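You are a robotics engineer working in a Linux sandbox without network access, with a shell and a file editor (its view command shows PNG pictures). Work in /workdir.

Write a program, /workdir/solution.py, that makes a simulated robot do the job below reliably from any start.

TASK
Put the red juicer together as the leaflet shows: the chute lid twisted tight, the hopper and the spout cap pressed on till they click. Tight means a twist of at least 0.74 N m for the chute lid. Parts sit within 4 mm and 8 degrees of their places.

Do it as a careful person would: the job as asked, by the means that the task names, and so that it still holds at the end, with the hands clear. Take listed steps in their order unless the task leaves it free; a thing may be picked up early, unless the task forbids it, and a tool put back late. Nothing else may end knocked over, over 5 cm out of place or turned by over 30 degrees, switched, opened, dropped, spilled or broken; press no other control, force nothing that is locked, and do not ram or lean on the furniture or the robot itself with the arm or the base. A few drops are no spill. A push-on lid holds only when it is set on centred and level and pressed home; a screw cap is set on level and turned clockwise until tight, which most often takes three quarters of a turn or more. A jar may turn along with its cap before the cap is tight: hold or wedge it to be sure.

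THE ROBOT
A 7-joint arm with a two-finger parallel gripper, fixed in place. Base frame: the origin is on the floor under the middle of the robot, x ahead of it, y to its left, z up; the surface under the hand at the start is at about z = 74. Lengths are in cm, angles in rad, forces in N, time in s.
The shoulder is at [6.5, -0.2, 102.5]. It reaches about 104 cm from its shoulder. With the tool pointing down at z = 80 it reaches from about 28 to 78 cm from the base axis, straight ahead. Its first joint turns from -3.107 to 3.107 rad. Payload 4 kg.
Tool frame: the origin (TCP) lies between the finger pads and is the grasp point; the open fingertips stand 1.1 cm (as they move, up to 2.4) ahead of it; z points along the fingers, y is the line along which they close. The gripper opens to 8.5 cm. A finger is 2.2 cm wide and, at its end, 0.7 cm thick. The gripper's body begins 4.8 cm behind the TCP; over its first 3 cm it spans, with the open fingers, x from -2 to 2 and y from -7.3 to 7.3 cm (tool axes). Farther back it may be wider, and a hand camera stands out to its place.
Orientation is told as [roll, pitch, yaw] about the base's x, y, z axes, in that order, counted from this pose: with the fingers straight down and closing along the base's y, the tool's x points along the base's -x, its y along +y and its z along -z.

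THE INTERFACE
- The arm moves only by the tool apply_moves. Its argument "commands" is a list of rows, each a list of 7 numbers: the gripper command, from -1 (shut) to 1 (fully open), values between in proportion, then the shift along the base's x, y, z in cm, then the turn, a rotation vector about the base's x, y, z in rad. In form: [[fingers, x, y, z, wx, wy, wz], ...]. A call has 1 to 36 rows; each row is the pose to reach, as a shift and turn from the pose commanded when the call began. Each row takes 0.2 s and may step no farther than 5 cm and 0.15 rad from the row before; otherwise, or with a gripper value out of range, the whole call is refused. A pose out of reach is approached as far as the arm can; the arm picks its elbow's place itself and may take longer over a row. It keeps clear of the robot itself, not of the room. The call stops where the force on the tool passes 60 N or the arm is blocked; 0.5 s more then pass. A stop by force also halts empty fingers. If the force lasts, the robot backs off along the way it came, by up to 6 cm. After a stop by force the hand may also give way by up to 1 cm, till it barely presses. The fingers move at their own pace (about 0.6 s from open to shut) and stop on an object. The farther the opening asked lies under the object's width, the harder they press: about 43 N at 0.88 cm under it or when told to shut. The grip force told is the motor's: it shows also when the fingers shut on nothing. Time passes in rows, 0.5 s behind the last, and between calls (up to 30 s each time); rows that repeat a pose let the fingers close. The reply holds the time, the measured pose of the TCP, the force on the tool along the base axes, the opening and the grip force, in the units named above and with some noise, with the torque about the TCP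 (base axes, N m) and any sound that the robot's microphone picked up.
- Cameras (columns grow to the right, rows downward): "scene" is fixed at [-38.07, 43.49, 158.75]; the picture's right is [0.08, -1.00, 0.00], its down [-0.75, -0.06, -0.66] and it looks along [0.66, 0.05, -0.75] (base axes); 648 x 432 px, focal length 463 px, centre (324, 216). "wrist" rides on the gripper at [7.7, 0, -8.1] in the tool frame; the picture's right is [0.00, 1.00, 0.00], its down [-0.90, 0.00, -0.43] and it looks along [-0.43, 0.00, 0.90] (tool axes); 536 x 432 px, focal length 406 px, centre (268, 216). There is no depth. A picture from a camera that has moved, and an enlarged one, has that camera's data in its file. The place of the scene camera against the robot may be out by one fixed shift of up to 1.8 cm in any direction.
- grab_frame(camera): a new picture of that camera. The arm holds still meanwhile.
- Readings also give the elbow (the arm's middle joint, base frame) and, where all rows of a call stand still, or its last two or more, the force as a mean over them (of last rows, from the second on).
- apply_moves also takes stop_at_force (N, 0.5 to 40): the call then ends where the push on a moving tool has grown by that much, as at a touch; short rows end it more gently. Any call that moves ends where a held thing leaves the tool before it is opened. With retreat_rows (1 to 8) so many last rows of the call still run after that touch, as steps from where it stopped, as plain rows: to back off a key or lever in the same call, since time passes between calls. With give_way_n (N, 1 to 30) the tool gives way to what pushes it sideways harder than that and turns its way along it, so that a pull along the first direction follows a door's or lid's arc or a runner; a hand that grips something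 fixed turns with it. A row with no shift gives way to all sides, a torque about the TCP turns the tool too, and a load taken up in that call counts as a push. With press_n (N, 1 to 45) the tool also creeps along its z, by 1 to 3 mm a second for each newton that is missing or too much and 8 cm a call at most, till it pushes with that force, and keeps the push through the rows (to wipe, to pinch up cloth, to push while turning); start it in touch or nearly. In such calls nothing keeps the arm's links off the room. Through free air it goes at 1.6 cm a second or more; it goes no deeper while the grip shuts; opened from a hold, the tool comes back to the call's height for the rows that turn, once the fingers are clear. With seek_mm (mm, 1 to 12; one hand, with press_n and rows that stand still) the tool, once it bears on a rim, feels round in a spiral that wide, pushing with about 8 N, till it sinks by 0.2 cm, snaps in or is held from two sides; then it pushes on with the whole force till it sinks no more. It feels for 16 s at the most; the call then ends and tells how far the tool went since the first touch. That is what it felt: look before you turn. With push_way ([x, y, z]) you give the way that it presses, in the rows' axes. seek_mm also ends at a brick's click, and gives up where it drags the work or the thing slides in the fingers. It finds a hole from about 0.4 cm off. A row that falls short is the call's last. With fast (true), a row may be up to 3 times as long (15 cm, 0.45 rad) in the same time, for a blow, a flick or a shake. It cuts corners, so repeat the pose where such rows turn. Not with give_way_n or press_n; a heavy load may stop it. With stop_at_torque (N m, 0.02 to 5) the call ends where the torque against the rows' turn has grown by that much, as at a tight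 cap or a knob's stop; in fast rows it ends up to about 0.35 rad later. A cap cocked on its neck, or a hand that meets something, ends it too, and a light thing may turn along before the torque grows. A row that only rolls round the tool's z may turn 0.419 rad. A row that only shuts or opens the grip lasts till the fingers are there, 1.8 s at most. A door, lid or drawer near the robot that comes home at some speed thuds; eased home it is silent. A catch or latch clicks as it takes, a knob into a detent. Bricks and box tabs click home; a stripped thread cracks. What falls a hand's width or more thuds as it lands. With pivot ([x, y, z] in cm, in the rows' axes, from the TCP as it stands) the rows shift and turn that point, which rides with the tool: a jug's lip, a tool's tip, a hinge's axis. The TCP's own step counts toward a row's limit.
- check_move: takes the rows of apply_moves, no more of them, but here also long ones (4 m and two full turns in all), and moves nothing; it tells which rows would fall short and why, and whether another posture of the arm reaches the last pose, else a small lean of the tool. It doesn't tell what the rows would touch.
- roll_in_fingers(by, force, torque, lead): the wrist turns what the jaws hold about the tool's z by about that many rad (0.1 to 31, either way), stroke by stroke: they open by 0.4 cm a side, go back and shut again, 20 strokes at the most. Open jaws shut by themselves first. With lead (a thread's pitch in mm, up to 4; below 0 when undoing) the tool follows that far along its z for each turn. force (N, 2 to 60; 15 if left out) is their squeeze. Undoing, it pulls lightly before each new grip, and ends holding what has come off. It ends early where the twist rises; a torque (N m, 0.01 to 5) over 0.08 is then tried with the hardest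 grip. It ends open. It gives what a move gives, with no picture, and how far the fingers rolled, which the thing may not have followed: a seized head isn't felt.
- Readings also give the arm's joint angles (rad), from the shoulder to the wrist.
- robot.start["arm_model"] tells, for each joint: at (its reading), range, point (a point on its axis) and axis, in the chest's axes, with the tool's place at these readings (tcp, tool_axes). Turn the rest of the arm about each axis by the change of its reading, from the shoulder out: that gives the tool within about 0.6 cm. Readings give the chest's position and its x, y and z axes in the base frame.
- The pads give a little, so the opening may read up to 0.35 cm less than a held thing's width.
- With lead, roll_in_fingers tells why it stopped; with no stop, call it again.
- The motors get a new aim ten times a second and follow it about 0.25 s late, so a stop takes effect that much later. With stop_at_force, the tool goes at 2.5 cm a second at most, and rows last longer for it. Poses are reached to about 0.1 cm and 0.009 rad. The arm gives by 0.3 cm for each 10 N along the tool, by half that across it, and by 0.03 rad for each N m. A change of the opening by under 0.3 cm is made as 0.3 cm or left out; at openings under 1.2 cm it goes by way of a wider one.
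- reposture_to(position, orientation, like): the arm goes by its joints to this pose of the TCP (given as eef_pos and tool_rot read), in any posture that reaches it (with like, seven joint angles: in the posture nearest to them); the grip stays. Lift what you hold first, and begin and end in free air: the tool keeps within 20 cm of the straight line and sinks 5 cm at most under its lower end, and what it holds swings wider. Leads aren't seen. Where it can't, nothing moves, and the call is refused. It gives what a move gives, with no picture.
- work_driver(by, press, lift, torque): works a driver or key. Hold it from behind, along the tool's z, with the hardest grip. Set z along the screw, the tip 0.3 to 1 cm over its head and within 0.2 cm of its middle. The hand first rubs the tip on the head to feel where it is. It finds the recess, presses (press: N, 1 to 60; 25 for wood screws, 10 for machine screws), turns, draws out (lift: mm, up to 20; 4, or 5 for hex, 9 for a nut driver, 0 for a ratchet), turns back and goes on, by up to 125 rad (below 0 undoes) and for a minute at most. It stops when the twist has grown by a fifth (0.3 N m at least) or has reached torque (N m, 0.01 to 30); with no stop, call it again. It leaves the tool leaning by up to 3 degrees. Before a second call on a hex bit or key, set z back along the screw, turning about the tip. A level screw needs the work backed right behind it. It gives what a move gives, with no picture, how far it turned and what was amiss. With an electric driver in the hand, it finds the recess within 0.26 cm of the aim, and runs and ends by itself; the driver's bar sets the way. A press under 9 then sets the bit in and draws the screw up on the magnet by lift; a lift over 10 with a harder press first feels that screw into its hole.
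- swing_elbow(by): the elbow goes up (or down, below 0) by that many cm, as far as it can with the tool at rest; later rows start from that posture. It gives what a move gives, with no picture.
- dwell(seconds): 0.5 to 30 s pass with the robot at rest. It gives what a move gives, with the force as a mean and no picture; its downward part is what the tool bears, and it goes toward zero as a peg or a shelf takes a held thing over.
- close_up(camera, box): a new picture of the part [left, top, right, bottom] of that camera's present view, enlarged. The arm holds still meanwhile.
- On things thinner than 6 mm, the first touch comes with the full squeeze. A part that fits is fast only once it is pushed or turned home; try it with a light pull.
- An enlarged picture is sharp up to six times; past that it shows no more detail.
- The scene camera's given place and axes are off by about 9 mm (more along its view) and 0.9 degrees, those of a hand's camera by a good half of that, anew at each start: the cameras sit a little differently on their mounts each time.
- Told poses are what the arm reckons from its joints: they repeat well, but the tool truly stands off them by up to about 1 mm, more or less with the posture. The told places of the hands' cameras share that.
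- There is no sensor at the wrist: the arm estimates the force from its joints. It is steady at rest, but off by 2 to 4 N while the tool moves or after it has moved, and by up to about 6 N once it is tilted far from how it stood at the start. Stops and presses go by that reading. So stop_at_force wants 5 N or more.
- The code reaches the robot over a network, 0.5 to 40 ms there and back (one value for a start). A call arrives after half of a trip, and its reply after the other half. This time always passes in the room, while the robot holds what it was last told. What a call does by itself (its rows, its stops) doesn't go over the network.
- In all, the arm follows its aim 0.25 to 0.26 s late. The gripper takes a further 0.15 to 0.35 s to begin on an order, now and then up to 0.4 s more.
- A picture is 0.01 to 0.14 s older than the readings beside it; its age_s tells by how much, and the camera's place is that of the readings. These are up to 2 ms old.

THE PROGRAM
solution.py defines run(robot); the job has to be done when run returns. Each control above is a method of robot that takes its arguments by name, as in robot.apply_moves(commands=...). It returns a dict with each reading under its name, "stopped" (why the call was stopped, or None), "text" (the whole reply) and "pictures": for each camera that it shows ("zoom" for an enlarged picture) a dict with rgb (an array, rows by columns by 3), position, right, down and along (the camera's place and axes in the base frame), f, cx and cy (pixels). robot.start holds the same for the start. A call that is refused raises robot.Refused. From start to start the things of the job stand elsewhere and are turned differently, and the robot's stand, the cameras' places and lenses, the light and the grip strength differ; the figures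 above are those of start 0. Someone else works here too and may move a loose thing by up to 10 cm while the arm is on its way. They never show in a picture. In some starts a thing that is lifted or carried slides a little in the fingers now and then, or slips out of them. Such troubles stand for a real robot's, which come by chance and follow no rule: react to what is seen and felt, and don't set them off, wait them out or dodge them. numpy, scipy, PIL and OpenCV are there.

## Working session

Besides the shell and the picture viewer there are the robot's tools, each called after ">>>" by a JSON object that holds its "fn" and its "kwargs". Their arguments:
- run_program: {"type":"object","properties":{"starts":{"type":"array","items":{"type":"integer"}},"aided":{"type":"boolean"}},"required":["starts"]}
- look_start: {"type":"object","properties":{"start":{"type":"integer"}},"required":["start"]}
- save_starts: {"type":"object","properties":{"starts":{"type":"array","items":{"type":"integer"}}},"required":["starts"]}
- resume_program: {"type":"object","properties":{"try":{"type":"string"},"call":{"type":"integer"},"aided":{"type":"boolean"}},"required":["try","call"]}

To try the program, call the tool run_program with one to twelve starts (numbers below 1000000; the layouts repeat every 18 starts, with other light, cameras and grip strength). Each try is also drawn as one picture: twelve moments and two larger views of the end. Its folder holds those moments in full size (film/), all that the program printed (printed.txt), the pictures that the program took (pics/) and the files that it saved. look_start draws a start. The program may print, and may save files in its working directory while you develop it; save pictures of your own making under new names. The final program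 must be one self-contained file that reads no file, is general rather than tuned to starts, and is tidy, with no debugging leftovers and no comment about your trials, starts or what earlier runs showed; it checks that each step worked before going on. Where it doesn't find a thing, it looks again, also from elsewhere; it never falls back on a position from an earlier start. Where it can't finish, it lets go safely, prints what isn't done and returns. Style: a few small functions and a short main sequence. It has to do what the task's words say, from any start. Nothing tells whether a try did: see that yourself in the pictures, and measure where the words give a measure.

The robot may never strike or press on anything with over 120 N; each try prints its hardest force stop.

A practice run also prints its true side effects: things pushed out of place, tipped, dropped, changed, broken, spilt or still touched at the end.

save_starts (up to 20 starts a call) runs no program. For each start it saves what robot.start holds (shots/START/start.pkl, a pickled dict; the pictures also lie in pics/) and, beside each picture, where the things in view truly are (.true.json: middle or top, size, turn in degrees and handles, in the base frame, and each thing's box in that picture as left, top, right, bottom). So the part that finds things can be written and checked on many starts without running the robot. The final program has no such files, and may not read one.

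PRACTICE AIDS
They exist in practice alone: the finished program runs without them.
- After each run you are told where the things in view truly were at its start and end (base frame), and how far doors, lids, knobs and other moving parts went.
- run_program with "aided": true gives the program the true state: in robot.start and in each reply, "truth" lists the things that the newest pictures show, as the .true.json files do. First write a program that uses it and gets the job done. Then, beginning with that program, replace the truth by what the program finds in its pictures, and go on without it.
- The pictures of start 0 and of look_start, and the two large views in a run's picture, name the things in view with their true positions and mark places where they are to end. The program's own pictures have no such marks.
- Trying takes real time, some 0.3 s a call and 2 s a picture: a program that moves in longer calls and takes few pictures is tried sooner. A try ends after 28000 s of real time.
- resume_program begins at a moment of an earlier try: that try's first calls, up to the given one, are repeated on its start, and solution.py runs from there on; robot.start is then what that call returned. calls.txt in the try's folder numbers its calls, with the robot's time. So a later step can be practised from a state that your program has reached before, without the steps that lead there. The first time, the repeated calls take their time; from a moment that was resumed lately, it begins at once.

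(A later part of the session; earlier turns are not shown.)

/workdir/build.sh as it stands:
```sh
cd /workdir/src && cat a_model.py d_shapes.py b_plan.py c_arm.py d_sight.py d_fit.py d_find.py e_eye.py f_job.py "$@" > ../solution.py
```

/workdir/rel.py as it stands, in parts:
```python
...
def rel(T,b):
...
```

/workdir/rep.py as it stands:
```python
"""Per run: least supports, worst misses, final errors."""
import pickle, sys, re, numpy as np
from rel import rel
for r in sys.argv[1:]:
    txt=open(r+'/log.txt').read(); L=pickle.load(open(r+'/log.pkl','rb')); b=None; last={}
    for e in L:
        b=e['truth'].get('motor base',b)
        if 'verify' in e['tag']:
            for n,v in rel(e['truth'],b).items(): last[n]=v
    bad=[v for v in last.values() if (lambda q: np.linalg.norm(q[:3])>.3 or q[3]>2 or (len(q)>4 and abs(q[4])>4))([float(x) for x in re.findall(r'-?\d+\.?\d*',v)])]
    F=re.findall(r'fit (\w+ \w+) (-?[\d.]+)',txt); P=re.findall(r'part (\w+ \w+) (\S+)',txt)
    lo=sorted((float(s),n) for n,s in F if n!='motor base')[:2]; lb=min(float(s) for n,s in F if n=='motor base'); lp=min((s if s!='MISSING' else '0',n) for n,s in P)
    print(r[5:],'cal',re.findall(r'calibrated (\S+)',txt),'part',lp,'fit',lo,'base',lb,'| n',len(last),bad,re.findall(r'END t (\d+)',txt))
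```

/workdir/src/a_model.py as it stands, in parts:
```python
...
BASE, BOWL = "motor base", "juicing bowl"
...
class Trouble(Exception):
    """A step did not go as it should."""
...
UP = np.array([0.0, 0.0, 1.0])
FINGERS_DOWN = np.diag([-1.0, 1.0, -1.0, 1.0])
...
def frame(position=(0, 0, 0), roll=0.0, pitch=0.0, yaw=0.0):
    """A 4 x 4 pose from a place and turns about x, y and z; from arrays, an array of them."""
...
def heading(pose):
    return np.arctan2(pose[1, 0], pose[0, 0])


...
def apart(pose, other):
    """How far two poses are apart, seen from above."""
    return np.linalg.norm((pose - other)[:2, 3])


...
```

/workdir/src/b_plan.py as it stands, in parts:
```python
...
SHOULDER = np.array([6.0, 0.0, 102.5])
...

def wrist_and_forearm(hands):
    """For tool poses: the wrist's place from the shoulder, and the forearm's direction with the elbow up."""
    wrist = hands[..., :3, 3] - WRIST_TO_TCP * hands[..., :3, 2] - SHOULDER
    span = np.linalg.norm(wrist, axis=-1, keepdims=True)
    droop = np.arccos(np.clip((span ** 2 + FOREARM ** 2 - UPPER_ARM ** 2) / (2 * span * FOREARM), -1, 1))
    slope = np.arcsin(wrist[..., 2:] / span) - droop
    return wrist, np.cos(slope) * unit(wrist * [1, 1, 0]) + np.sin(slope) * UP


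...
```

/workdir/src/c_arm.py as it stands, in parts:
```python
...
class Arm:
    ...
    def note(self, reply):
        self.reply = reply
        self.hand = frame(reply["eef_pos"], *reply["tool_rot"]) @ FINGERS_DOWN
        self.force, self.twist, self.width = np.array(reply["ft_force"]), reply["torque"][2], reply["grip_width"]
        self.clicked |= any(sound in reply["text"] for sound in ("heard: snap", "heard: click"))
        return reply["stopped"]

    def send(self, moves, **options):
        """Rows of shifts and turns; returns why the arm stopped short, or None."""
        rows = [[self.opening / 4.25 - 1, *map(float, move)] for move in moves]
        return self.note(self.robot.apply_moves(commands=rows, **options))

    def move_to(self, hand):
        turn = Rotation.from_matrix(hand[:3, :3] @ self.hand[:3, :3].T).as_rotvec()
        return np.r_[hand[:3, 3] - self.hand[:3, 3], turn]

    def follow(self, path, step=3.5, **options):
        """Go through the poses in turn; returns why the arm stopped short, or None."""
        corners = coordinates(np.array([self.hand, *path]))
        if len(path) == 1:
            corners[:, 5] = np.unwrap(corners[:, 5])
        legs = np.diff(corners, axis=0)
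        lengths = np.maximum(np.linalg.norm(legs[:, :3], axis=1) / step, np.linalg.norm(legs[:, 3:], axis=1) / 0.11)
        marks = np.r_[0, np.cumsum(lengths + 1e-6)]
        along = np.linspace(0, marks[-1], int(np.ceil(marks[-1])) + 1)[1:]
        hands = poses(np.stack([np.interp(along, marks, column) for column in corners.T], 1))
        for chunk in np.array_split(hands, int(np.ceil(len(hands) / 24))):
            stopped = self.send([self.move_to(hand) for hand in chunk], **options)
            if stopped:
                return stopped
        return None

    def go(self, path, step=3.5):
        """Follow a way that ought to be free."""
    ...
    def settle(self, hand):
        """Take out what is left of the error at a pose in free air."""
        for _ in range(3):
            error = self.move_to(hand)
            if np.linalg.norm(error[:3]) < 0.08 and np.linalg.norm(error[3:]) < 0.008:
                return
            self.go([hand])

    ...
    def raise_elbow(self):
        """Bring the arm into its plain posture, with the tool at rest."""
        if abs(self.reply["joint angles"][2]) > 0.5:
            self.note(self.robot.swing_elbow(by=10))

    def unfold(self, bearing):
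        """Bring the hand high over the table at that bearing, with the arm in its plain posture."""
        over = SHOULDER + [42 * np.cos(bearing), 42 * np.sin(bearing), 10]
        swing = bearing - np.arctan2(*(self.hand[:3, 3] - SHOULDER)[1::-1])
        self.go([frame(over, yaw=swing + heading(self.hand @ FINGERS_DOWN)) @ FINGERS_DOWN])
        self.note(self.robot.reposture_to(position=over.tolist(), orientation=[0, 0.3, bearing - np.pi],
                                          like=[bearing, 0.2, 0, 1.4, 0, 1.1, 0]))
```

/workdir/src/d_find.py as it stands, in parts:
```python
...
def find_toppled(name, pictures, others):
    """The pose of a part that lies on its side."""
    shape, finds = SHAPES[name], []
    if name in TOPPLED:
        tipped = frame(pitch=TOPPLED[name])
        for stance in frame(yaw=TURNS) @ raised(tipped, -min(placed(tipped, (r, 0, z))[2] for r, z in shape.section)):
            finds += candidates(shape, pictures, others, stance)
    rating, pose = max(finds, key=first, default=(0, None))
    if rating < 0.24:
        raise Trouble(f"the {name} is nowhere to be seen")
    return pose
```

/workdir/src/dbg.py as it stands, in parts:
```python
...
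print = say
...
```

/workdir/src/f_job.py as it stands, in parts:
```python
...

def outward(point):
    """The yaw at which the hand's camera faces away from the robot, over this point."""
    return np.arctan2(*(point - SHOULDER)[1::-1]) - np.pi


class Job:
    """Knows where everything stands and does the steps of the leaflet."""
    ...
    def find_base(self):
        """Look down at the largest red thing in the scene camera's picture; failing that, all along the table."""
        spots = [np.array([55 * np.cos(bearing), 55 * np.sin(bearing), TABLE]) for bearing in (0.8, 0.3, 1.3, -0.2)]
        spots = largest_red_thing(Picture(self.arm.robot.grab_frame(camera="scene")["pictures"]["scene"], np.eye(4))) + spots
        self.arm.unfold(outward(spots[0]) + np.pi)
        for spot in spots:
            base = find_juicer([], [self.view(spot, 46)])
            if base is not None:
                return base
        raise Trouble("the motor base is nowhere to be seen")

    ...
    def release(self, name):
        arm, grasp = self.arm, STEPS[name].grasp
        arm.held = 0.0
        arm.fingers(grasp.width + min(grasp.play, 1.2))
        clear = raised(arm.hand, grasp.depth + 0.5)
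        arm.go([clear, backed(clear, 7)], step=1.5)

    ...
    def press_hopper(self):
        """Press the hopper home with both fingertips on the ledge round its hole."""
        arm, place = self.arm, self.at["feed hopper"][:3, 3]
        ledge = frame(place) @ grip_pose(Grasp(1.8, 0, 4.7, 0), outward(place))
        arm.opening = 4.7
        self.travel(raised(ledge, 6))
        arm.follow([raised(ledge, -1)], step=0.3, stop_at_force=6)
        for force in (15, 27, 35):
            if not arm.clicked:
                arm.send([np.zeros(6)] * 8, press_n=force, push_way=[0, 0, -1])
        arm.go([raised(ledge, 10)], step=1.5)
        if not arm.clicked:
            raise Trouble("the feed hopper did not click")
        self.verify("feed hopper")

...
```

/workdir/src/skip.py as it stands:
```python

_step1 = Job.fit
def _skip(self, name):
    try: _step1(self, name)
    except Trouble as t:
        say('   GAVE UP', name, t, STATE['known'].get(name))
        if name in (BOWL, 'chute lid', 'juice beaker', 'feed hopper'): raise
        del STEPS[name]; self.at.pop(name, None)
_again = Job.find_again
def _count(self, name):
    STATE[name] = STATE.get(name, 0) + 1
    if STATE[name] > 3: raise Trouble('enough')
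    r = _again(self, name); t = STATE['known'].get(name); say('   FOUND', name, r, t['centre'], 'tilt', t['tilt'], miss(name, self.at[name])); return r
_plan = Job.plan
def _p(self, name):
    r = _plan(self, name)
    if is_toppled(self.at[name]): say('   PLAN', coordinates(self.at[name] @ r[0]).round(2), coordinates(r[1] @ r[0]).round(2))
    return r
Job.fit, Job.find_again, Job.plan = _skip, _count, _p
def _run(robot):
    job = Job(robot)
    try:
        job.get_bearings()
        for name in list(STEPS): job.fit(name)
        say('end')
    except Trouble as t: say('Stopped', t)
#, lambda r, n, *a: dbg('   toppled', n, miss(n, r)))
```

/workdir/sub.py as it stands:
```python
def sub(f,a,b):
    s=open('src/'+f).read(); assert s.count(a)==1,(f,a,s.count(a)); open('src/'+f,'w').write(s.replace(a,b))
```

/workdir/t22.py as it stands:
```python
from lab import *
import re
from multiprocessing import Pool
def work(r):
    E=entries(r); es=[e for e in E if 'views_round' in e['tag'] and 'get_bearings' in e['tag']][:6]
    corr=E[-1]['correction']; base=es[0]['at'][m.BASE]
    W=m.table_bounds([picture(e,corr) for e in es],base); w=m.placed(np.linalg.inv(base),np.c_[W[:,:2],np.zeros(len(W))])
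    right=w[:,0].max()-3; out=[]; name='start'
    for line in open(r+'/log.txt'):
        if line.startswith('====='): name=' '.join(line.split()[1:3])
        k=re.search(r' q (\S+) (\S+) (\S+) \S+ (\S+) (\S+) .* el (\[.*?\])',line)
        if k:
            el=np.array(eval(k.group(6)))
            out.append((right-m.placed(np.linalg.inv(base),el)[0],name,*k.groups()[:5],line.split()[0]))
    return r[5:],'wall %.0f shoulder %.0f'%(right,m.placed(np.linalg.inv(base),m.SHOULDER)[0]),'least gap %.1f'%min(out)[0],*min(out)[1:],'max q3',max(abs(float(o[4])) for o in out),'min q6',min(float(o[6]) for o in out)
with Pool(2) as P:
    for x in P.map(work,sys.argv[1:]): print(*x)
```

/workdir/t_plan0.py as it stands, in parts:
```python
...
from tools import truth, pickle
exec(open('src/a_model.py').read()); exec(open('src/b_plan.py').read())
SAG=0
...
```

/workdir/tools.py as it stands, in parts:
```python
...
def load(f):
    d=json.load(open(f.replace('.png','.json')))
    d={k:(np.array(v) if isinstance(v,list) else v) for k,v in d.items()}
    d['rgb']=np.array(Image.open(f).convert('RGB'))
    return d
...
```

```bash
cd /workdir && python - <<'EOF'
from sub import sub
sub('c_arm.py','''    def send(self, moves, **options):
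        """Rows of shifts and turns; returns why the arm stopped short, or None."""
        rows = [[self.opening / 4.25 - 1, *map(float, move)] for move in moves]
        return self.note(self.robot.apply_moves(commands=rows, **options))
''','''    def use(self, control, **arguments):
        """Call one of the robot's controls; returns why the arm was stopped, or None."""
        try:
            return self.note(control(**arguments))
        except self.robot.Refused as refusal:
            raise Trouble(f"a move was refused ({refusal})") from refusal

    def send(self, moves, **options):
        rows = [[self.opening / 4.25 - 1, *map(float, move)] for move in moves]
        return self.use(self.robot.apply_moves, commands=rows, **options)
''')
sub('c_arm.py','''        """Go through the poses in turn; returns why the arm stopped short, or None."""''','''        """Go through the poses in turn, as far as they are within reach; returns why the arm was stopped, or None."""''')
sub('c_arm.py','''            if stopped:
                return stopped
        return None
''','''            if stopped or "out of reach" in self.reply["text"]:
                break
        return stopped
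''')
sub('c_arm.py','''            error = self.move_to(hand)
            if np.linalg.norm(error[:3]) < 0.08 and np.linalg.norm(error[3:]) < 0.008:
                return
''','''            shift, turn = np.linalg.norm(self.move_to(hand).reshape(2, 3), axis=1)
            if shift > 3 or turn > 0.3:
                raise Trouble("the arm does not get there")
            if shift < 0.08 and turn < 0.008:
                return
''')
sub('c_arm.py','''            self.note(self.robot.swing_elbow(by=10))

    def unfold(self, bearing):
        """Bring the hand high over the table at that bearing, with the arm in its plain posture."""
        over = SHOULDER + [42 * np.cos(bearing), 42 * np.sin(bearing), 10]
        swing = bearing - np.arctan2(*(self.hand[:3, 3] - SHOULDER)[1::-1])
        self.go([frame(over, yaw=swing + heading(self.hand @ FINGERS_DOWN)) @ FINGERS_DOWN])
        self.note(self.robot.reposture_to(position=over.tolist(), orientation=[0, 0.3, bearing - np.pi],
                                          like=[bearing, 0.2, 0, 1.4, 0, 1.1, 0]))
''','''            self.use(self.robot.swing_elbow, by=10)

    def is_contorted(self):
        joints = self.reply["joint angles"]
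        return abs(joints[2]) > 1.0 or not 0.1 < joints[5] < 1.95 or self.hand[2, 2] > -0.65

    def unfold(self, toward):
        """Bring the hand up and high over the table toward that point, with the arm in its plain posture."""
        bearing = outward(toward) + np.pi
        over = SHOULDER + [42 * np.cos(bearing), 42 * np.sin(bearing), 15]
        for place in np.r_[self.hand[:2, 3], over[2]], over:
            yaw = heading(self.hand @ FINGERS_DOWN) + outward(place) - outward(self.hand[:3, 3])
            self.go([frame(place, yaw=yaw) @ FINGERS_DOWN])
        self.use(self.robot.reposture_to, position=over.tolist(), orientation=[0, 0.3, outward(toward)],
                 like=[bearing, 0.2, 0, 1.4, 0, 1.1, 0])
''')
sub('f_job.py','''def outward(point):
    """The yaw at which the hand's camera faces away from the robot, over this point."""
    return np.arctan2(*(point - SHOULDER)[1::-1]) - np.pi


''','')
sub('b_plan.py','''def wrist_and_forearm(hands):''','''def outward(point):
    """The yaw at which the hand's camera faces away from the robot, over this point."""
    return np.arctan2(*(point - SHOULDER)[1::-1]) - np.pi


def wrist_and_forearm(hands):''')
sub('f_job.py','self.arm.unfold(outward(spots[0]) + np.pi)','self.arm.unfold(spots[0])')
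sub('f_job.py','''step=0.3, stop_at_force=6)
        self.release(name)

    def find_again''','''step=0.3, stop_at_force=6)
        self.release(name)
        if arm.is_contorted():
            arm.unfold(self.at[BASE][:3, 3])

    def find_again''')
sub('d_find.py','''    rating, pose = max(finds, key=first, default=(0, None))
    if rating < 0.24:
        raise Trouble(f"the {name} is nowhere to be seen")
    return pose
''','''    for rating, pose in sorted(finds, key=first, reverse=True):
        if rating > 0.24 and all(apart(pose @ frame(5 * UP), where) > other.section[0][0] + 2 for other, where in others):
            return pose
    raise Trouble(f"the {name} is nowhere to be seen")
''')
EOF
head -8 runs/028_start88/log.txt | cut -c1-220; grep -h "#2 " runs/02[78]*/log.txt | cut -c1-170; sed -n 1,12p src/f_job.py
```

```text
 #1 picture 2 run _run get_bearings find_base
 #2 apply 2 [18.2, 40.16, 112.54] [0.004, 0.0, -0.108] F [0.0, 0.3, 0.2] T [-0.27, 0.14, -0.02] w 8.51 0.1 q 1.2 0.3 -0.0 1.3 0.0 1.6 1.8 el [9.79, 9.7, 143.19] 
 #3 repos [18.18743724298287, 40.19286470815876, 112.5] [0, 0.3, np.float64(-1.8652081982419197)] [np.float64(1.2763844553478734), 0.2, 0, 1.4, 0, 1.1, 0] [18.18, 40.21, 112.54] [0.0, 0.302, -1.868] F [0.3, -0.3, -0.9] T
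 #4 apply 4 [20.76, 48.14, 109.29] [-0.004, 0.391, -1.867] F [-0.1, 0.3, -1.0] T [0.14, -0.03, -0.21] w 8.51 0.1 q 1.2 0.2 -0.1 1.6 0.0 1.0 -0.0 el [9.39, 7.01, 143.81] 
 #5 apply 1 [20.6, 48.02, 109.37] [0.005, 0.402, -1.862] F [-0.5, -0.8, -0.3] T [0.29, -0.03, -0.3] w 8.51 0.0 q 1.2 0.2 -0.1 1.6 0.0 1.0 -0.0 el [9.2, 6.6, 143.91] 
 #6 apply 1 [20.64, 48.14, 109.4] [0.005, 0.402, -1.864] F [1.2, 0.4, -0.2] T [0.12, 0.18, -0.2] w 8.51 0.1 q 1.2 0.2 -0.1 1.6 0.0 1.0 -0.0 el [9.31, 6.69, 143.92] 
 #7 picture 3 get_bearings find_base view look
   juicer miss [ 0.17 -0.18  0.05] yaw 1 tilt 0
 #2 apply 3 [30.36, 34.24, 112.47] [-0.001, 0.004, -0.185] F [-1.6, 0.2, 0.0] T [-0.04, -0.23, 0.05] w 8.53 0.0 q 1.0 0.3 0.1 1.3 -0.0 1.6 2.0 el [12.21, 8.69, 143.21] 
 #2 apply 4 [34.57, 30.9, 112.45] [-0.002, 0.005, -0.236] F [2.2, 1.2, 0.4] T [-0.22, 0.23, -0.14] w 8.53 0.1 q 0.9 0.3 0.1 1.3 -0.0 1.6 2.1 el [13.22, 7.99, 143.2] 
 #2 apply 7 [35.58, 29.74, 112.51] [0.002, -0.002, -0.471] F [1.0, 0.6, -0.7] T [-0.12, 0.1, 0.11] w 8.51 0.0 q 0.9 0.2 0.2 1.3 -0.0 1.6 1.9 el [12.92, 7.8, 143.2] 
 #2 apply 12 [22.41, 38.66, 112.54] [0.0, 0.005, 0.99] F [0.3, 0.2, -0.7] T [-0.02, -0.12, -0.12] w 8.51 0.1 q 0.4 0.5 -1.3 1.3 0.5 1.7 2.5 el [24.81, 7.72, 139.3] 
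 #2 apply 11 [24.18, 37.87, 112.44] [-0.004, 0.004, 0.946] F [1.8, -0.2, -0.3] T [-0.22, 0.46, 0.1] w 8.53 0.0 q 0.4 0.5 -1.3 1.3 0.5 1.7 2.5 el [24.51, 6.79, 139.72] 
 #2 apply 3 [44.37, 17.04, 112.48] [-0.005, -0.002, 0.209] F [1.6, -0.3, -0.7] T [0.01, 0.13, 0.03] w 8.53 0.0 q 2.7 -0.6 1.5 1.3 0.7 1.8 2.3 el [28.69, -9.29, 136.7] 
 #2 apply 3 [41.75, 21.92, 112.46] [0.002, -0.005, 0.014] F [0.5, 0.0, -1.1] T [-0.07, -0.01, 0.04] w 8.53 0.0 q 0.2 0.3 -0.5 1.3 0.1 1.6 2.5 el [17.21, 1.99, 143.0] 
 #2 apply 5 [22.13, 38.79, 112.53] [-0.002, -0.003, 0.3] F [1.3, 1.1, 0.3] T [-0.06, 0.14, -0.07] w 8.52 0.0 q 1.1 0.3 -0.2 1.3 0.0 1.6 2.2 el [11.81, 9.0, 143.21] 
 #2 apply 2 [18.2, 40.16, 112.54] [0.004, 0.0, -0.108] F [0.0, 0.3, 0.2] T [-0.27, 0.14, -0.02] w 8.51 0.1 q 1.2 0.3 -0.0 1.3 0.0 1.6 1.8 el [9.79, 9.7, 143.19] 
 #2 apply 15 [46.2, 12.1, 112.57] [0.002, 0.004, -1.257] F [1.9, 1.0, 0.6] T [-0.12, 0.33, 0.13] w 8.52 0.0 q 0.8 0.3 0.7 1.3 -0.2 1.6 1.8 el [15.0, 7.8, 142.8] 
 #2 apply 6 [22.92, 38.46, 112.51] [-0.003, -0.005, 0.452] F [-0.7, -0.6, -0.2] T [0.16, -0.28, -0.09] w 8.5 0.0 q 0.8 0.3 -0.5 1.3 0.1 1.6 2.3 el [14.29, 8.2, 142.9] 
 #2 apply 3 [21.26, 39.1, 112.52] [0.0, -0.001, 0.232] F [0.9, 0.2, 1.8] T [0.09, -0.02, 0.09] w 8.51 0.0 q 1.2 0.3 -0.1 1.3 0.0 1.6 2.2 el [10.7, 9.5, 143.19] 
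 #2 apply 6 [26.87, 36.37, 112.47] [-0.002, -0.002, -0.445] F [-1.1, 0.7, -0.6] T [-0.06, -0.31, -0.17] w 8.53 0.1 q 1.1 0.3 0.1 1.3 -0.0 1.6 1.7 el [10.79, 9.39, 143.21]
 #2 apply 7 [20.62, 39.32, 112.52] [0.001, 0.0, -0.588] F [0.5, -0.4, 1.3] T [0.03, 0.3, 0.04] w 8.52 0.1 q 0.9 0.3 -0.4 1.3 0.1 1.6 1.2 el [13.3, 8.69, 142.99] 


# ---------------------------------------------------------------- the job

CLOSE_VIEWS = ((-10, 30), (10, 30), (0, 24, 2, 0), (0, 21, 0, 0.1), (0, 24, -2, 0))  # beside it, distance, turn, pitch
ROUND_THE_BASE = ((31, 0), (31, 22), (0, 20), (-31, 20), (-31, 0), (0, 0))
IN_BETWEEN = ((-18, -8), (-40, 8), (-16, 12), (16, 32), (33, 10), (16, -6))


class Job:
    """Knows where everything stands and does the steps of the leaflet."""
```

```bash
cd /workdir && sh build.sh dbg.py skip.py liddrop.py && python -c "import ast;ast.parse(open('solution.py').read())"
```

```text
(no output)
```

>>> {"fn": "run_program", "kwargs": {"starts": [95,96,98,99], "aided": true}}

```text
start 95: the program ran to its end; ended at 549 s after 339 calls; force stops 0; side effects: none; picture: runs/030_start95/film.png
truly, at the start (base frame, cm): motor base middle [36.6, 36.3, 82.2], turned -45.0 degrees; juice beaker middle [37.9, 53.6, 78.8], turned -133.0 degrees; pulp beaker middle [64.0, 38.4, 78.8], turned 43.0 degrees; froth sieve middle [58.1, 25.3, 75.5], turned -40.0 degrees; shaft seal middle [61.5, 1.0, 74.7], turned 99.0 degrees; juicing bowl middle [12.0, 64.4, 77.6], turned 45.0 degrees; wiper cage middle [16.7, 49.8, 76.5], turned -47.0 degrees; cone strainer middle [31.5, 63.5, 76.8], turned 20.0 degrees; screw auger middle [48.1, 47.5, 78.4], turned -32.0 degrees; food pusher middle [63.0, 10.9, 79.6], turned -78.0 degrees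; spout cap middle [24.1, 34.9, 75.0], turned 26.0 degrees; chute lid middle [79.7, 32.0, 79.6], turned 89.0 degrees; feed hopper middle [48.6, 16.1, 76.2], turned 43.0 degrees
truly, at the end (base frame, cm): motor base middle [36.6, 36.3, 82.2], turned -45.0 degrees; juice beaker middle [28.3, 44.6, 79.4], turned -130.0 degrees; pulp beaker middle [45.0, 27.8, 79.4], turned 85.0 degrees; froth sieve middle [28.2, 44.6, 84.1], turned -33.0 degrees; juicing bowl middle [36.4, 36.0, 90.1], turned -44.0 degrees; food pusher middle [36.5, 36.2, 102.7], turned -78.0 degrees; spout cap middle [29.1, 43.5, 90.6], turned -19.0 degrees; chute lid middle [36.5, 36.2, 98.1], turned 1.0 degrees; feed hopper middle [36.5, 36.2, 104.7], turned 41.0 degrees
truly, parts that move: green tray right inner wall turns from 90 (shut) to 0 (open) degrees: -0 at the start, -0 to -0 on the way, -0 at the end; green tray right wall top turns from 90 (shut) to 0 (open) degrees: -0 at the start, -0 to -0 on the way, -0 at the end; green tray right outer wall turns from 90 (shut) to 0 (open) degrees: 0 at the start, 0 to 0 on the way, 0 at the end
   TIPPED chute lid 0
end

start 96: the program ran to its end; ended at 811 s after 419 calls; force stops 0; side effects: none; picture: runs/030_start96/film.png
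truly, at the start (base frame, cm): motor base middle [36.6, 36.3, 82.2], turned -45.0 degrees; juice beaker middle [41.5, 56.1, 78.8], turned 58.0 degrees; pulp beaker middle [54.7, 47.5, 78.8], turned 86.0 degrees; froth sieve middle [72.0, 39.1, 75.5], turned -148.0 degrees; shaft seal middle [64.9, 2.3, 74.7], turned 131.0 degrees; juicing bowl middle [9.7, 63.8, 77.6], turned 42.0 degrees; wiper cage middle [16.3, 49.4, 76.5], turned 134.0 degrees; cone strainer middle [25.9, 58.7, 76.8], turned -114.0 degrees; screw auger middle [80.8, 26.5, 78.4], turned 96.0 degrees; food pusher middle [58.4, 6.6, 79.6], turned -123.0 degrees; spout cap middle [46.6, 42.4, 75.0], turned 130.0 degrees; chute lid middle [69.3, 14.6, 79.6], turned 38.0 degrees; feed hopper middle [50.2, 13.3, 76.2], turned -55.0 degrees
truly, at the end (base frame, cm): motor base middle [36.6, 36.3, 82.2], turned -45.0 degrees; juice beaker middle [28.2, 44.5, 79.4], turned 58.0 degrees; pulp beaker middle [44.9, 27.9, 79.4], turned 90.0 degrees; froth sieve middle [28.1, 44.5, 84.1], turned -168.0 degrees; juicing bowl middle [36.5, 36.0, 90.1], turned -45.0 degrees; food pusher middle [36.6, 36.2, 102.7], turned -123.0 degrees; spout cap middle [29.3, 43.5, 90.6], turned 95.0 degrees; chute lid middle [36.7, 36.2, 98.1], turned 34.0 degrees; feed hopper middle [36.7, 36.2, 104.7], turned -55.0 degrees
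truly, parts that move: green tray right inner wall turns from 90 (shut) to 0 (open) degrees: -0 at the start, -0 to -0 on the way, -0 at the end; green tray right wall top turns from 90 (shut) to 0 (open) degrees: -0 at the start, -0 to -0 on the way, -0 at the end; green tray right outer wall turns from 90 (shut) to 0 (open) degrees: 0 at the start, 0 to 0 on the way, 0 at the end; green tray right front ear turns from 90 (shut) to 0 (open) degrees: -0 at the start, -0 to -0 on the way, -0 at the end
   TIPPED chute lid 1
Trying again: the chute lid is not where it should be.
   FOUND chute lid False [36.4, 55.6, 78.6] tilt 110 miss [ 0.1   0.08 -0.04] yaw 0 tilt 110
   PLAN [33.48 57.15 76.8   0.    0.77 -3.6 ] [ 36.27  36.6  102.16   0.    -1.15  -3.92]
Trying again: there is no free way.
   FOUND chute lid True [36.6, 36.2, 98.4] tilt 0 miss [ 0.08 -0.   -0.  ] yaw 0 tilt 0
end

start 98: the program ran to its end; ended at 713 s after 386 calls; force stops 0; side effects: none; picture: runs/030_start98/film.png
truly, at the start (base frame, cm): motor base middle [38.7, 39.2, 82.2], turned -45.0 degrees; juice beaker middle [47.3, 58.4, 78.8], turned 41.0 degrees; pulp beaker middle [60.4, 49.6, 78.8], turned -64.0 degrees; froth sieve middle [64.5, 29.5, 75.5], turned 7.0 degrees; shaft seal middle [67.7, 5.7, 74.7], turned -97.0 degrees; juicing bowl middle [14.4, 67.5, 77.6], turned 40.0 degrees; wiper cage middle [24.5, 57.9, 76.5], turned -45.0 degrees; cone strainer middle [37.3, 68.6, 76.8], turned -21.0 degrees; screw auger middle [75.7, 42.0, 78.4], turned 15.0 degrees; food pusher middle [61.9, 12.7, 79.6], turned -34.0 degrees; spout cap middle [38.5, 24.7, 75.0], turned -170.0 degrees; chute lid middle [74.7, 15.7, 79.6], turned -46.0 degrees; feed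 hopper middle [53.0, 19.9, 76.2], turned 45.0 degrees
truly, at the end (base frame, cm): motor base middle [38.7, 39.2, 82.2], turned -45.0 degrees; juice beaker middle [30.2, 47.4, 79.4], turned 8.0 degrees; pulp beaker middle [47.1, 30.8, 79.4], turned 8.0 degrees; froth sieve middle [30.2, 47.3, 84.1], turned 5.0 degrees; juicing bowl middle [38.6, 39.0, 90.1], turned -45.0 degrees; food pusher middle [38.8, 39.1, 102.7], turned -35.0 degrees; spout cap middle [31.4, 46.5, 90.6], turned 159.0 degrees; chute lid middle [38.8, 39.1, 98.1], turned -142.0 degrees; feed hopper middle [38.8, 39.1, 104.7], turned 2.0 degrees
truly, parts that move: green tray right inner wall turns from 90 (shut) to 0 (open) degrees: -0 at the start, -0 to -0 on the way, -0 at the end; green tray right wall top turns from 90 (shut) to 0 (open) degrees: -0 at the start, -0 to -0 on the way, -0 at the end; green tray right front ear turns from 90 (shut) to 0 (open) degrees: -0 at the start, -0 to -0 on the way, -0 at the end; green tray right outer wall turns from 90 (shut) to 0 (open) degrees: 0 at the start, 0 to 0 on the way, 0 at the end
   TIPPED chute lid 1
Trying again: the chute lid is not where it should be.
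   FOUND chute lid False [55.4, 54.3, 78.6] tilt 110 miss [-0.05 -0.07 -0.04] yaw 0 tilt 110
   PLAN [55.09 50.88 76.8   0.    0.77 -1.65] [ 39.    38.79 102.16   0.    -1.15  -0.6 ]
end

start 99: the program ran to its end; ended at 568 s after 339 calls; force stops 0; side effects: none; picture: runs/030_start99/film.png
truly, at the start (base frame, cm): motor base middle [43.6, 36.3, 82.2], turned -45.0 degrees; juice beaker middle [56.0, 47.1, 78.8], turned -168.0 degrees; pulp beaker middle [60.9, 36.3, 78.8], turned -45.0 degrees; froth sieve middle [75.5, 9.5, 75.5], turned 140.0 degrees; shaft seal middle [69.3, 1.4, 74.7], turned 161.0 degrees; juicing bowl middle [20.5, 66.9, 77.6], turned 43.0 degrees; wiper cage middle [22.8, 50.0, 76.5], turned -47.0 degrees; cone strainer middle [38.8, 62.3, 76.8], turned -44.0 degrees; screw auger middle [68.8, 27.2, 78.4], turned 22.0 degrees; food pusher middle [64.1, 6.9, 79.6], turned -77.0 degrees; spout cap middle [44.6, 20.9, 75.0], turned -1.0 degrees; chute lid middle [74.8, 44.4, 79.6], turned 66.0 degrees; feed hopper middle [57.7, 16.0, 76.2], turned 130.0 degrees
truly, at the end (base frame, cm): motor base middle [43.6, 36.3, 82.2], turned -45.0 degrees; juice beaker middle [35.3, 44.7, 79.4], turned -178.0 degrees; pulp beaker middle [51.9, 27.9, 79.4], turned -44.0 degrees; froth sieve middle [35.4, 44.6, 84.1], turned 141.0 degrees; juicing bowl middle [43.6, 36.2, 90.1], turned -45.0 degrees; food pusher middle [43.7, 36.3, 102.7], turned -77.0 degrees; spout cap middle [36.3, 43.7, 90.6], turned 52.0 degrees; chute lid middle [43.7, 36.4, 98.1], turned -21.0 degrees; feed hopper middle [43.7, 36.4, 104.7], turned 127.0 degrees
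truly, parts that move: green tray right inner wall turns from 90 (shut) to 0 (open) degrees: -0 at the start, -0 to -0 on the way, -0 at the end; green tray right wall top turns from 90 (shut) to 0 (open) degrees: -0 at the start, -0 to -0 on the way, -0 at the end; green tray right outer wall turns from 90 (shut) to 0 (open) degrees: 0 at the start, 0 to 0 on the way, 0 at the end; green tray right front ear turns from 90 (shut) to 0 (open) degrees: -0 at the start, -0 to -0 on the way, -0 at the end
   TIPPED chute lid 0
end
```

```bash
cd /workdir; python rep.py runs/030*; grep -c leant runs/030*/log.txt; grep -A9 "no free way" runs/030_start96/log.txt | cut -c1-260; export OMP_NUM_THREADS=1 OPENBLAS_NUM_THREADS=1; python t22.py runs/030*
```

```text
030_start95 cal ['0.46'] part ('0.40', 'juice beaker') fit [(0.43, 'cone strainer'), (0.43, 'food pusher')] base 0.22 | n 12 ['wcag 0.1,-0.3,0.0 t0 y0'] ['549']
030_start96 cal ['0.56'] part ('0', 'chute lid') fit [(0.03, 'chute lid'), (0.09, 'chute lid')] base 0.29 | n 12 [] ['810']
030_start98 cal ['0.53'] part ('0', 'chute lid') fit [(0.03, 'chute lid'), (0.09, 'chute lid')] base 0.33 | n 12 ['fsie 0.1,-0.3,0.0 t0'] ['712']
030_start99 cal ['0.40'] part ('0.33', 'juice beaker') fit [(0.22, 'cone strainer'), (0.4, 'food pusher')] base 0.26 | n 12 [] ['568']
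runs/030_start95/log.txt:0
runs/030_start96/log.txt:0
runs/030_start98/log.txt:0
runs/030_start99/log.txt:0
Trying again: there is no free way.
 #298 apply 3 [40.74, 32.05, 109.03] [0.003, -1.152, 2.354] F [-2.5, -2.6, 0.8] T [-0.16, -0.44, -0.37] w 6.76 0.1 q 0.2 0.7 0.0 1.3 -0.9 1.9 -0.9 el [32.81, 5.38, 134.42] ['mean force: [-2.48, -2.6, 0.83]']
 #299 apply 8 [45.35, 27.54, 116.0] [0.003, -1.15, 2.354] F [-4.0, -2.5, 2.4] T [-0.37, -0.73, -0.52] w 6.76 0.0 q -0.0 0.8 -0.3 1.0 -0.8 2.0 -1.2 el [35.3, -0.91, 132.6] 
 #300 apply 11 [45.31, 27.59, 117.55] [-0.001, -0.002, 2.351] F [-1.2, -0.2, 1.3] T [-0.25, -0.21, 0.03] w 6.76 0.1 q 0.6 0.4 -0.1 0.9 0.0 1.8 -1.4 el [21.2, 8.91, 140.69] 
 #301 apply 4 [33.12, 32.08, 117.37] [0.004, 0.0, 2.614] F [0.1, -1.7, 2.3] T [-0.02, 0.06, 0.05] w 6.76 0.0 q 0.7 0.3 -0.2 1.1 0.1 1.7 -1.4 el [14.8, 7.2, 142.99] 
 #302 repos [33.08725596515371, 32.0979838039439, 117.5] [0, 0.3, np.float64(-2.2717341176169574)] [np.float64(0.8698585359728357), 0.2, 0, 1.4, 0, 1.1, 0] [33.06, 32.11, 117.5] [0.0, 0.3, -2.274] F [0.1, -1.0, 0.9] T [0.01, -0.04, 0.16] w 6.76 0.0 q 0.7 0.0 -
 #303 apply 11 [56.95, 13.92, 109.4] [0.0, 0.402, -2.873] F [1.2, -2.7, 2.6] T [0.13, 0.25, 0.24] w 8.51 0.0 q 0.3 0.2 0.1 1.5 -0.0 1.0 0.0 el [15.4, 2.7, 143.41] 
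 #304 picture 81 find_again views_round view look
 #305 apply 7 [72.49, 29.44, 109.45] [0.0, 0.395, -2.719] F [0.7, -0.3, 1.3] T [-0.06, 0.24, 0.03] w 8.51 0.1 q 0.4 0.8 0.0 0.6 -0.0 1.4 0.0 el [33.47, 11.9, 131.98] 
 #306 picture 82 find_again views_round view look
030_start95 wall 49 shoulder 4 least gap 21.4 shaft seal 0.0 0.9 -0.0 0.0 0.8 #96 max q3 0.9 min q6 0.5
030_start96 wall 50 shoulder 4 least gap 21.3 shaft seal 0.0 0.9 -0.3 0.6 0.8 #101 max q3 0.8 min q6 0.5
030_start98 wall 50 shoulder 3 least gap 16.2 screw auger -0.0 1.3 -1.0 -0.6 0.4 #230 max q3 1.0 min q6 0.3
030_start99 wall 49 shoulder -1 least gap 22.4 shaft seal -0.0 1.1 -0.2 0.2 1.0 #114 max q3 0.6 min q6 0.5
```

```bash
cd /workdir && cat rel.py; cat > t25.py <<'EOF'
import pickle,sys,glob,re,numpy as np,collections
from rel import rel
D=collections.defaultdict(list)
for r in sorted(glob.glob('runs/02[45]*')+glob.glob('runs/02[89]*')+glob.glob('runs/03*')):
    try: L=pickle.load(open(r+'/log.pkl','rb'))
    except Exception: continue
    b=None; last={}
    for e in L:
        b=e['truth'].get('motor base',b)
        if b and ('verify' in e['tag'] or e['fitted']):
            for n,v in rel(e['truth'],b).items():
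                if n in e['fitted'] or 'verify' in e['tag']: last[n]=v
    for n,v in last.items():
        q=[float(x) for x in re.findall(r'-?\d+\.?\d*',v)]
        if np.hypot(*q[:2])<2: D[n].append(q[:4])
for n,v in D.items():
    v=np.array(v); d=np.linalg.norm(v[:,:3],axis=1)
    print('%-14s n %d mean %s sd %s  dist p50 %.2f p90 %.2f max %.2f  tilt max %d'%(n,len(v),v[:,:3].mean(0).round(2),v[:,:2].std(0).round(2),np.median(d),np.quantile(d,.9),d.max(),v[:,3].max()), np.sort(d)[-4:].round(2))
EOF
python t25.py
```

```text
import pickle, sys, numpy as np
H={'juice beaker':(-11.8,74.6),'pulp beaker':(11.8,74.6),'froth sieve':(-11.8,82.5),'shaft seal':(0,86.5),'juicing bowl':(0,86.5),'spout cap':(-10.4,89.5),'wiper cage':(0,87.6),'cone strainer':(0,87.6),'screw auger':(0,88),'chute lid':(0,92.5),'feed hopper':(0,102.5),'food pusher':(0,97.1)}
def rel(T,b):
    out={}
    a=np.radians(b['yaw']); R=np.array([[np.cos(a),np.sin(a)],[-np.sin(a),np.cos(a)]])
    for n,(x,z) in H.items():
        if n not in T: continue
        t=T[n]; c=np.array(t['centre'][:2],float)
        if n=='juicing bowl': y=np.radians(t['yaw']); c+=0.25*np.array([-np.sin(y),np.cos(y)])
        d=R@(c-b['centre'][:2])-(x,0); dz=t['centre'][2]-t['size'][2]/2-z
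        if np.hypot(*d)<2.5: out[n]='%s %.1f,%.1f,%.1f t%d'%(n.split()[0][0]+n.split()[1][:3],d[0],d[1],dz,t['tilt'])+(' y%d'%((t['yaw']-b['yaw']+90)%180-90) if n in('juicing bowl','wiper cage') else '')
    return out
if __name__=='__main__':
  for r in sys.argv[1:]:
    L=pickle.load(open(r+'/log.pkl','rb')); b=None; print(r)
    for e in L:
        b=e['truth'].get('motor base',b)
        if e['tag']=='placed' and e['name'] in ('cone strainer','screw auger','food pusher'): print('  ',e['name'][:4],' | '.join(v for k,v in rel(e['truth'],b).items() if e['name']=='food pusher' or k in('shaft seal','juicing bowl','wiper cage','cone strainer','screw auger')))
juice beaker   n 37 mean [ 0.01 -0.03  0.1 ] sd [0.1  0.12]  dist p50 0.17 p90 0.24 max 0.30  tilt max 0 [0.24 0.24 0.24 0.3 ]
pulp beaker    n 37 mean [ 0.02 -0.02  0.1 ] sd [0.1  0.08]  dist p50 0.14 p90 0.24 max 0.24  tilt max 0 [0.24 0.24 0.24 0.24]
froth sieve    n 37 mean [ 0.   -0.05  0.  ] sd [0.11 0.13]  dist p50 0.14 p90 0.22 max 0.32  tilt max 0 [0.22 0.28 0.28 0.32]
shaft seal     n 37 mean [ 0.06 -0.02  0.  ] sd [0.06 0.08]  dist p50 0.14 p90 0.14 max 0.14  tilt max 0 [0.14 0.14 0.14 0.14]
juicing bowl   n 37 mean [0.05 0.04 0.  ] sd [0.08 0.09]  dist p50 0.10 p90 0.20 max 0.22  tilt max 0 [0.2  0.22 0.22 0.22]
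spout cap      n 37 mean [ 0.04 -0.07  0.  ] sd [0.07 0.11]  dist p50 0.14 p90 0.22 max 0.32  tilt max 0 [0.22 0.22 0.32 0.32]
wiper cage     n 37 mean [ 0.02 -0.01  0.  ] sd [0.12 0.13]  dist p50 0.14 p90 0.25 max 0.45  tilt max 0 [0.28 0.32 0.32 0.45]
cone strainer  n 37 mean [0.06 0.   0.  ] sd [0.1  0.09]  dist p50 0.14 p90 0.22 max 0.30  tilt max 0 [0.22 0.22 0.22 0.3 ]
chute lid      n 36 mean [0.05 0.01 0.01] sd [0.07 0.08]  dist p50 0.10 p90 0.14 max 0.33  tilt max 0 [0.14 0.14 0.14 0.33]
feed hopper    n 35 mean [0.05 0.01 0.  ] sd [0.07 0.08]  dist p50 0.10 p90 0.14 max 0.14  tilt max 0 [0.14 0.14 0.14 0.14]
food pusher    n 34 mean [0.06 0.01 0.  ] sd [0.1 0.1]  dist p50 0.14 p90 0.22 max 0.30  tilt max 0 [0.22 0.22 0.3  0.3 ]
screw auger    n 36 mean [-0.01  0.    0.  ] sd [0.06 0.06]  dist p50 0.05 p90 0.14 max 0.14  tilt max 0 [0.14 0.14 0.14 0.14]
```

```bash
cd /workdir && cat > t26.py <<'EOF'
import pickle,sys,glob,re,numpy as np
from rel import rel
for r in sorted(glob.glob('runs/02[45]*')+glob.glob('runs/02[89]*')+glob.glob('runs/03*')):
    try: L=pickle.load(open(r+'/log.pkl','rb'))
    except Exception: continue
    b=None; seq=[]
    for e in L:
        b=e['truth'].get('motor base',b)
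        if b and 'wiper cage' in e['fitted']:
            R=rel(e['truth'],b)
            if 'wiper cage' in R: seq.append((e['name'],R['wiper cage'],R.get('juicing bowl'),'motor base' in e['truth']))
    if seq and np.hypot(*[float(x) for x in re.findall(r'-?\d+\.?\d*',seq[-1][1])][:2])>0.27:
        print(r); last=None
        for s in seq:
            if s[1:]!=last: print('   ',s)
            last=s[1:]
EOF
python t26.py
```

```text
runs/024_start58
    ('cone strainer', 'wcag 0.3,-0.1,0.0 t0 y-1', 'jbow 0.1,0.1,0.0 t0 y-1', True)
    ('chute lid', 'wcag 0.2,-0.2,0.0 t0 y-1', 'jbow 0.1,0.0,0.0 t0 y-1', True)
    ('chute lid', 'wcag 0.4,-0.2,0.0 t0 y0', 'jbow 0.1,0.1,0.0 t0 y0', True)
runs/025_start60
    ('cone strainer', 'wcag -0.0,-0.1,0.0 t0 y0', 'jbow 0.1,-0.0,0.0 t0 y0', True)
    ('chute lid', 'wcag -0.1,-0.2,0.0 t0 y0', 'jbow 0.1,-0.1,0.0 t0 y0', True)
    ('chute lid', 'wcag -0.1,-0.1,0.0 t0 y0', 'jbow -0.1,-0.1,0.0 t0 y1', True)
    ('feed hopper', 'wcag -0.2,-0.2,0.0 t0 y0', 'jbow -0.1,-0.1,0.0 t0 y1', True)
runs/029_start94
    ('cone strainer', 'wcag 0.0,0.1,0.0 t0 y0', 'jbow 0.1,0.1,0.0 t0 y-1', True)
    ('chute lid', 'wcag -0.2,0.2,0.0 t0 y0', 'jbow -0.1,0.2,0.0 t0 y0', True)
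    ('chute lid', 'wcag -0.1,0.3,0.0 t0 y1', 'jbow -0.0,0.2,0.0 t0 y1', True)
runs/030_start95
    ('cone strainer', 'wcag -0.0,-0.1,0.0 t0 y0', 'jbow 0.1,-0.0,0.0 t0 y1', True)
    ('cone strainer', 'wcag 0.2,-0.2,0.0 t0 y0', 'jbow 0.1,-0.0,0.0 t0 y0', True)
    ('chute lid', 'wcag 0.2,-0.2,0.0 t0 y0', 'jbow 0.1,-0.0,0.0 t0 y1', True)
    ('chute lid', 'wcag 0.1,-0.3,0.0 t0 y0', 'jbow 0.1,-0.1,0.0 t0 y1', True)
```

```bash
cd /workdir && sh build.sh && awk 'length>120' solution.py | wc -l && awk 'length>128{print FNR": "length}' solution.py && wc -l solution.py && python - <<'EOF'
import ast,re,collections
s=open('solution.py').read(); t=ast.parse(s)
names=collections.Counter(re.findall(r'[A-Za-z_]\w*',s))
defs=[n.name for n in ast.walk(t) if isinstance(n,(ast.FunctionDef,ast.ClassDef))]+[x.id for n in t.body if isinstance(n,ast.Assign) for g in n.targets for x in ast.walk(g) if isinstance(x,ast.Name)]+[a.asname or a.name for n in t.body if isinstance(n,(ast.Import,ast.ImportFrom)) for a in n.names]
print('once:',[d for d in defs if names[d]<2])
print(sorted([(n.end_lineno-n.lineno+1,n.name) for n in ast.walk(t) if isinstance(n,ast.FunctionDef)])[-10:])
for f in ast.walk(t):
    if isinstance(f,ast.FunctionDef):
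        st={x.id for x in ast.walk(f) if isinstance(x,ast.Name) and isinstance(x.ctx,ast.Store)}|{a.arg for a in f.args.args}
        ld={x.id for x in ast.walk(f) if isinstance(x,ast.Name) and isinstance(x.ctx,ast.Load)}
        if st-ld-{'_','self'}: print(f.name,st-ld-{'_','self'})
EOF
awk 'length>120{print FNR": "$0}' solution.py
```

```text
20
224: 133
765: 131
1170 solution.py
once: ['run']
[(15, 'follow'), (15, 'turned'), (17, 'twist_lid'), (18, 'grasp'), (18, 'press_cap'), (19, 'set_in'), (20, 'refine'), (21, 'grip_options'), (23, 'route'), (29, 'calibrate')]
170:                          [(3.06, 0), (5.0, 3.0), (5.04, 4.4), (4.68, 4.4), (4.7, 3.2), (3.01, 1.6), (2.35, 1.4), (2.85, 0)]),
172:                          [(2.22, 0.25), (2.25, 7.0), (2.8, 7.45), (1.5, 8.25), (1.5, 10.85), (1.2, 11.2), (0, 11.2), (0, 0)]),
224:     margins = [(72.7 - span) / 1.2, (span - 25) / 2, (away - 15) / 2, (bend - 0.2) / 0.15, (2.0 - bend) / 0.08, (2.75 - roll) / 0.15]
343:             to_put = rating(np.array([put, raised(put, rise + 1), raised(backed(put, 7), 2)]), balls, posts_at_seat, walls)
508:             corners = [(x, sign * y, z) for wide, inner, outer, z in ends for x in (wide, -wide) for y in (inner, outer)]
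531:         return np.where(self.shows(pose, points)[:, None], look_up(self.tint, self.pixels(pose, points)[None])[0], np.nan)
591:         lines = [(*line, x == 0) for x, section in shape.bodies() for line in lathe_lines(x, section, eye, apart / self.scale)]
603:         self.points, self.normals, self.centred = (each[~self.centred] for each in (self.points, self.normals, self.centred))
609:         return np.concatenate([self.picture.edge_strength(self.picture.pixels(batch, self.points), self.normals, blur).sum(1)
696:         return np.concatenate([2 * numbers] + [outline.misses(pose, outline.picture.told @ correction) for outline in outlines])
732:     wood = np.any([(abs(picture.tints(base, points.reshape(-1, 3))) < [0.7, 0.09, 0.08]).all(-1) for picture in pictures], 0)
765:                 support, pose = refine(shape, views, guess, (0.3, 0.3, 0, 0, 0, 0.1), frame(guess[:3, 3]), hiders, round_only=True)
778:         edges = sum(outline.strength(middle @ fine, 1) for outline in outlines) / (sum(len(o.points) for o in outlines) + 15)
803:         if rating > 0.24 and name not in found and all(apart(pose, other) > radius + size - 1.5 for other, size in taken):
817:         if rating > 0.24 and all(apart(pose @ frame(5 * UP), where) > other.section[0][0] + 2 for other, where in others):
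837:         support, fit = best_fit(shape, self.look(), pose, (reach, reach, 0, 0, 0, turn), (0.3, 0.3, 0.05, 0, 0, turn), hiders)
838:         if support < 0.3 or in_doubt and support * likeness(shape, [self.picture], fit) < (0.34 if shape.is_grey() else 0.15):
913:         self.travel(viewpoint(self.eye.mount, target, distance, self.posts(), self.walls, outward(target) + turn, pitch))
929:         spots = largest_red_thing(Picture(self.arm.robot.grab_frame(camera="scene")["pictures"]["scene"], np.eye(4))) + spots
994:             if (route(self.arm.hand, backed(take, 9), hand_balls(grasp.width + grasp.play), self.posts(), self.walls, spare)
```

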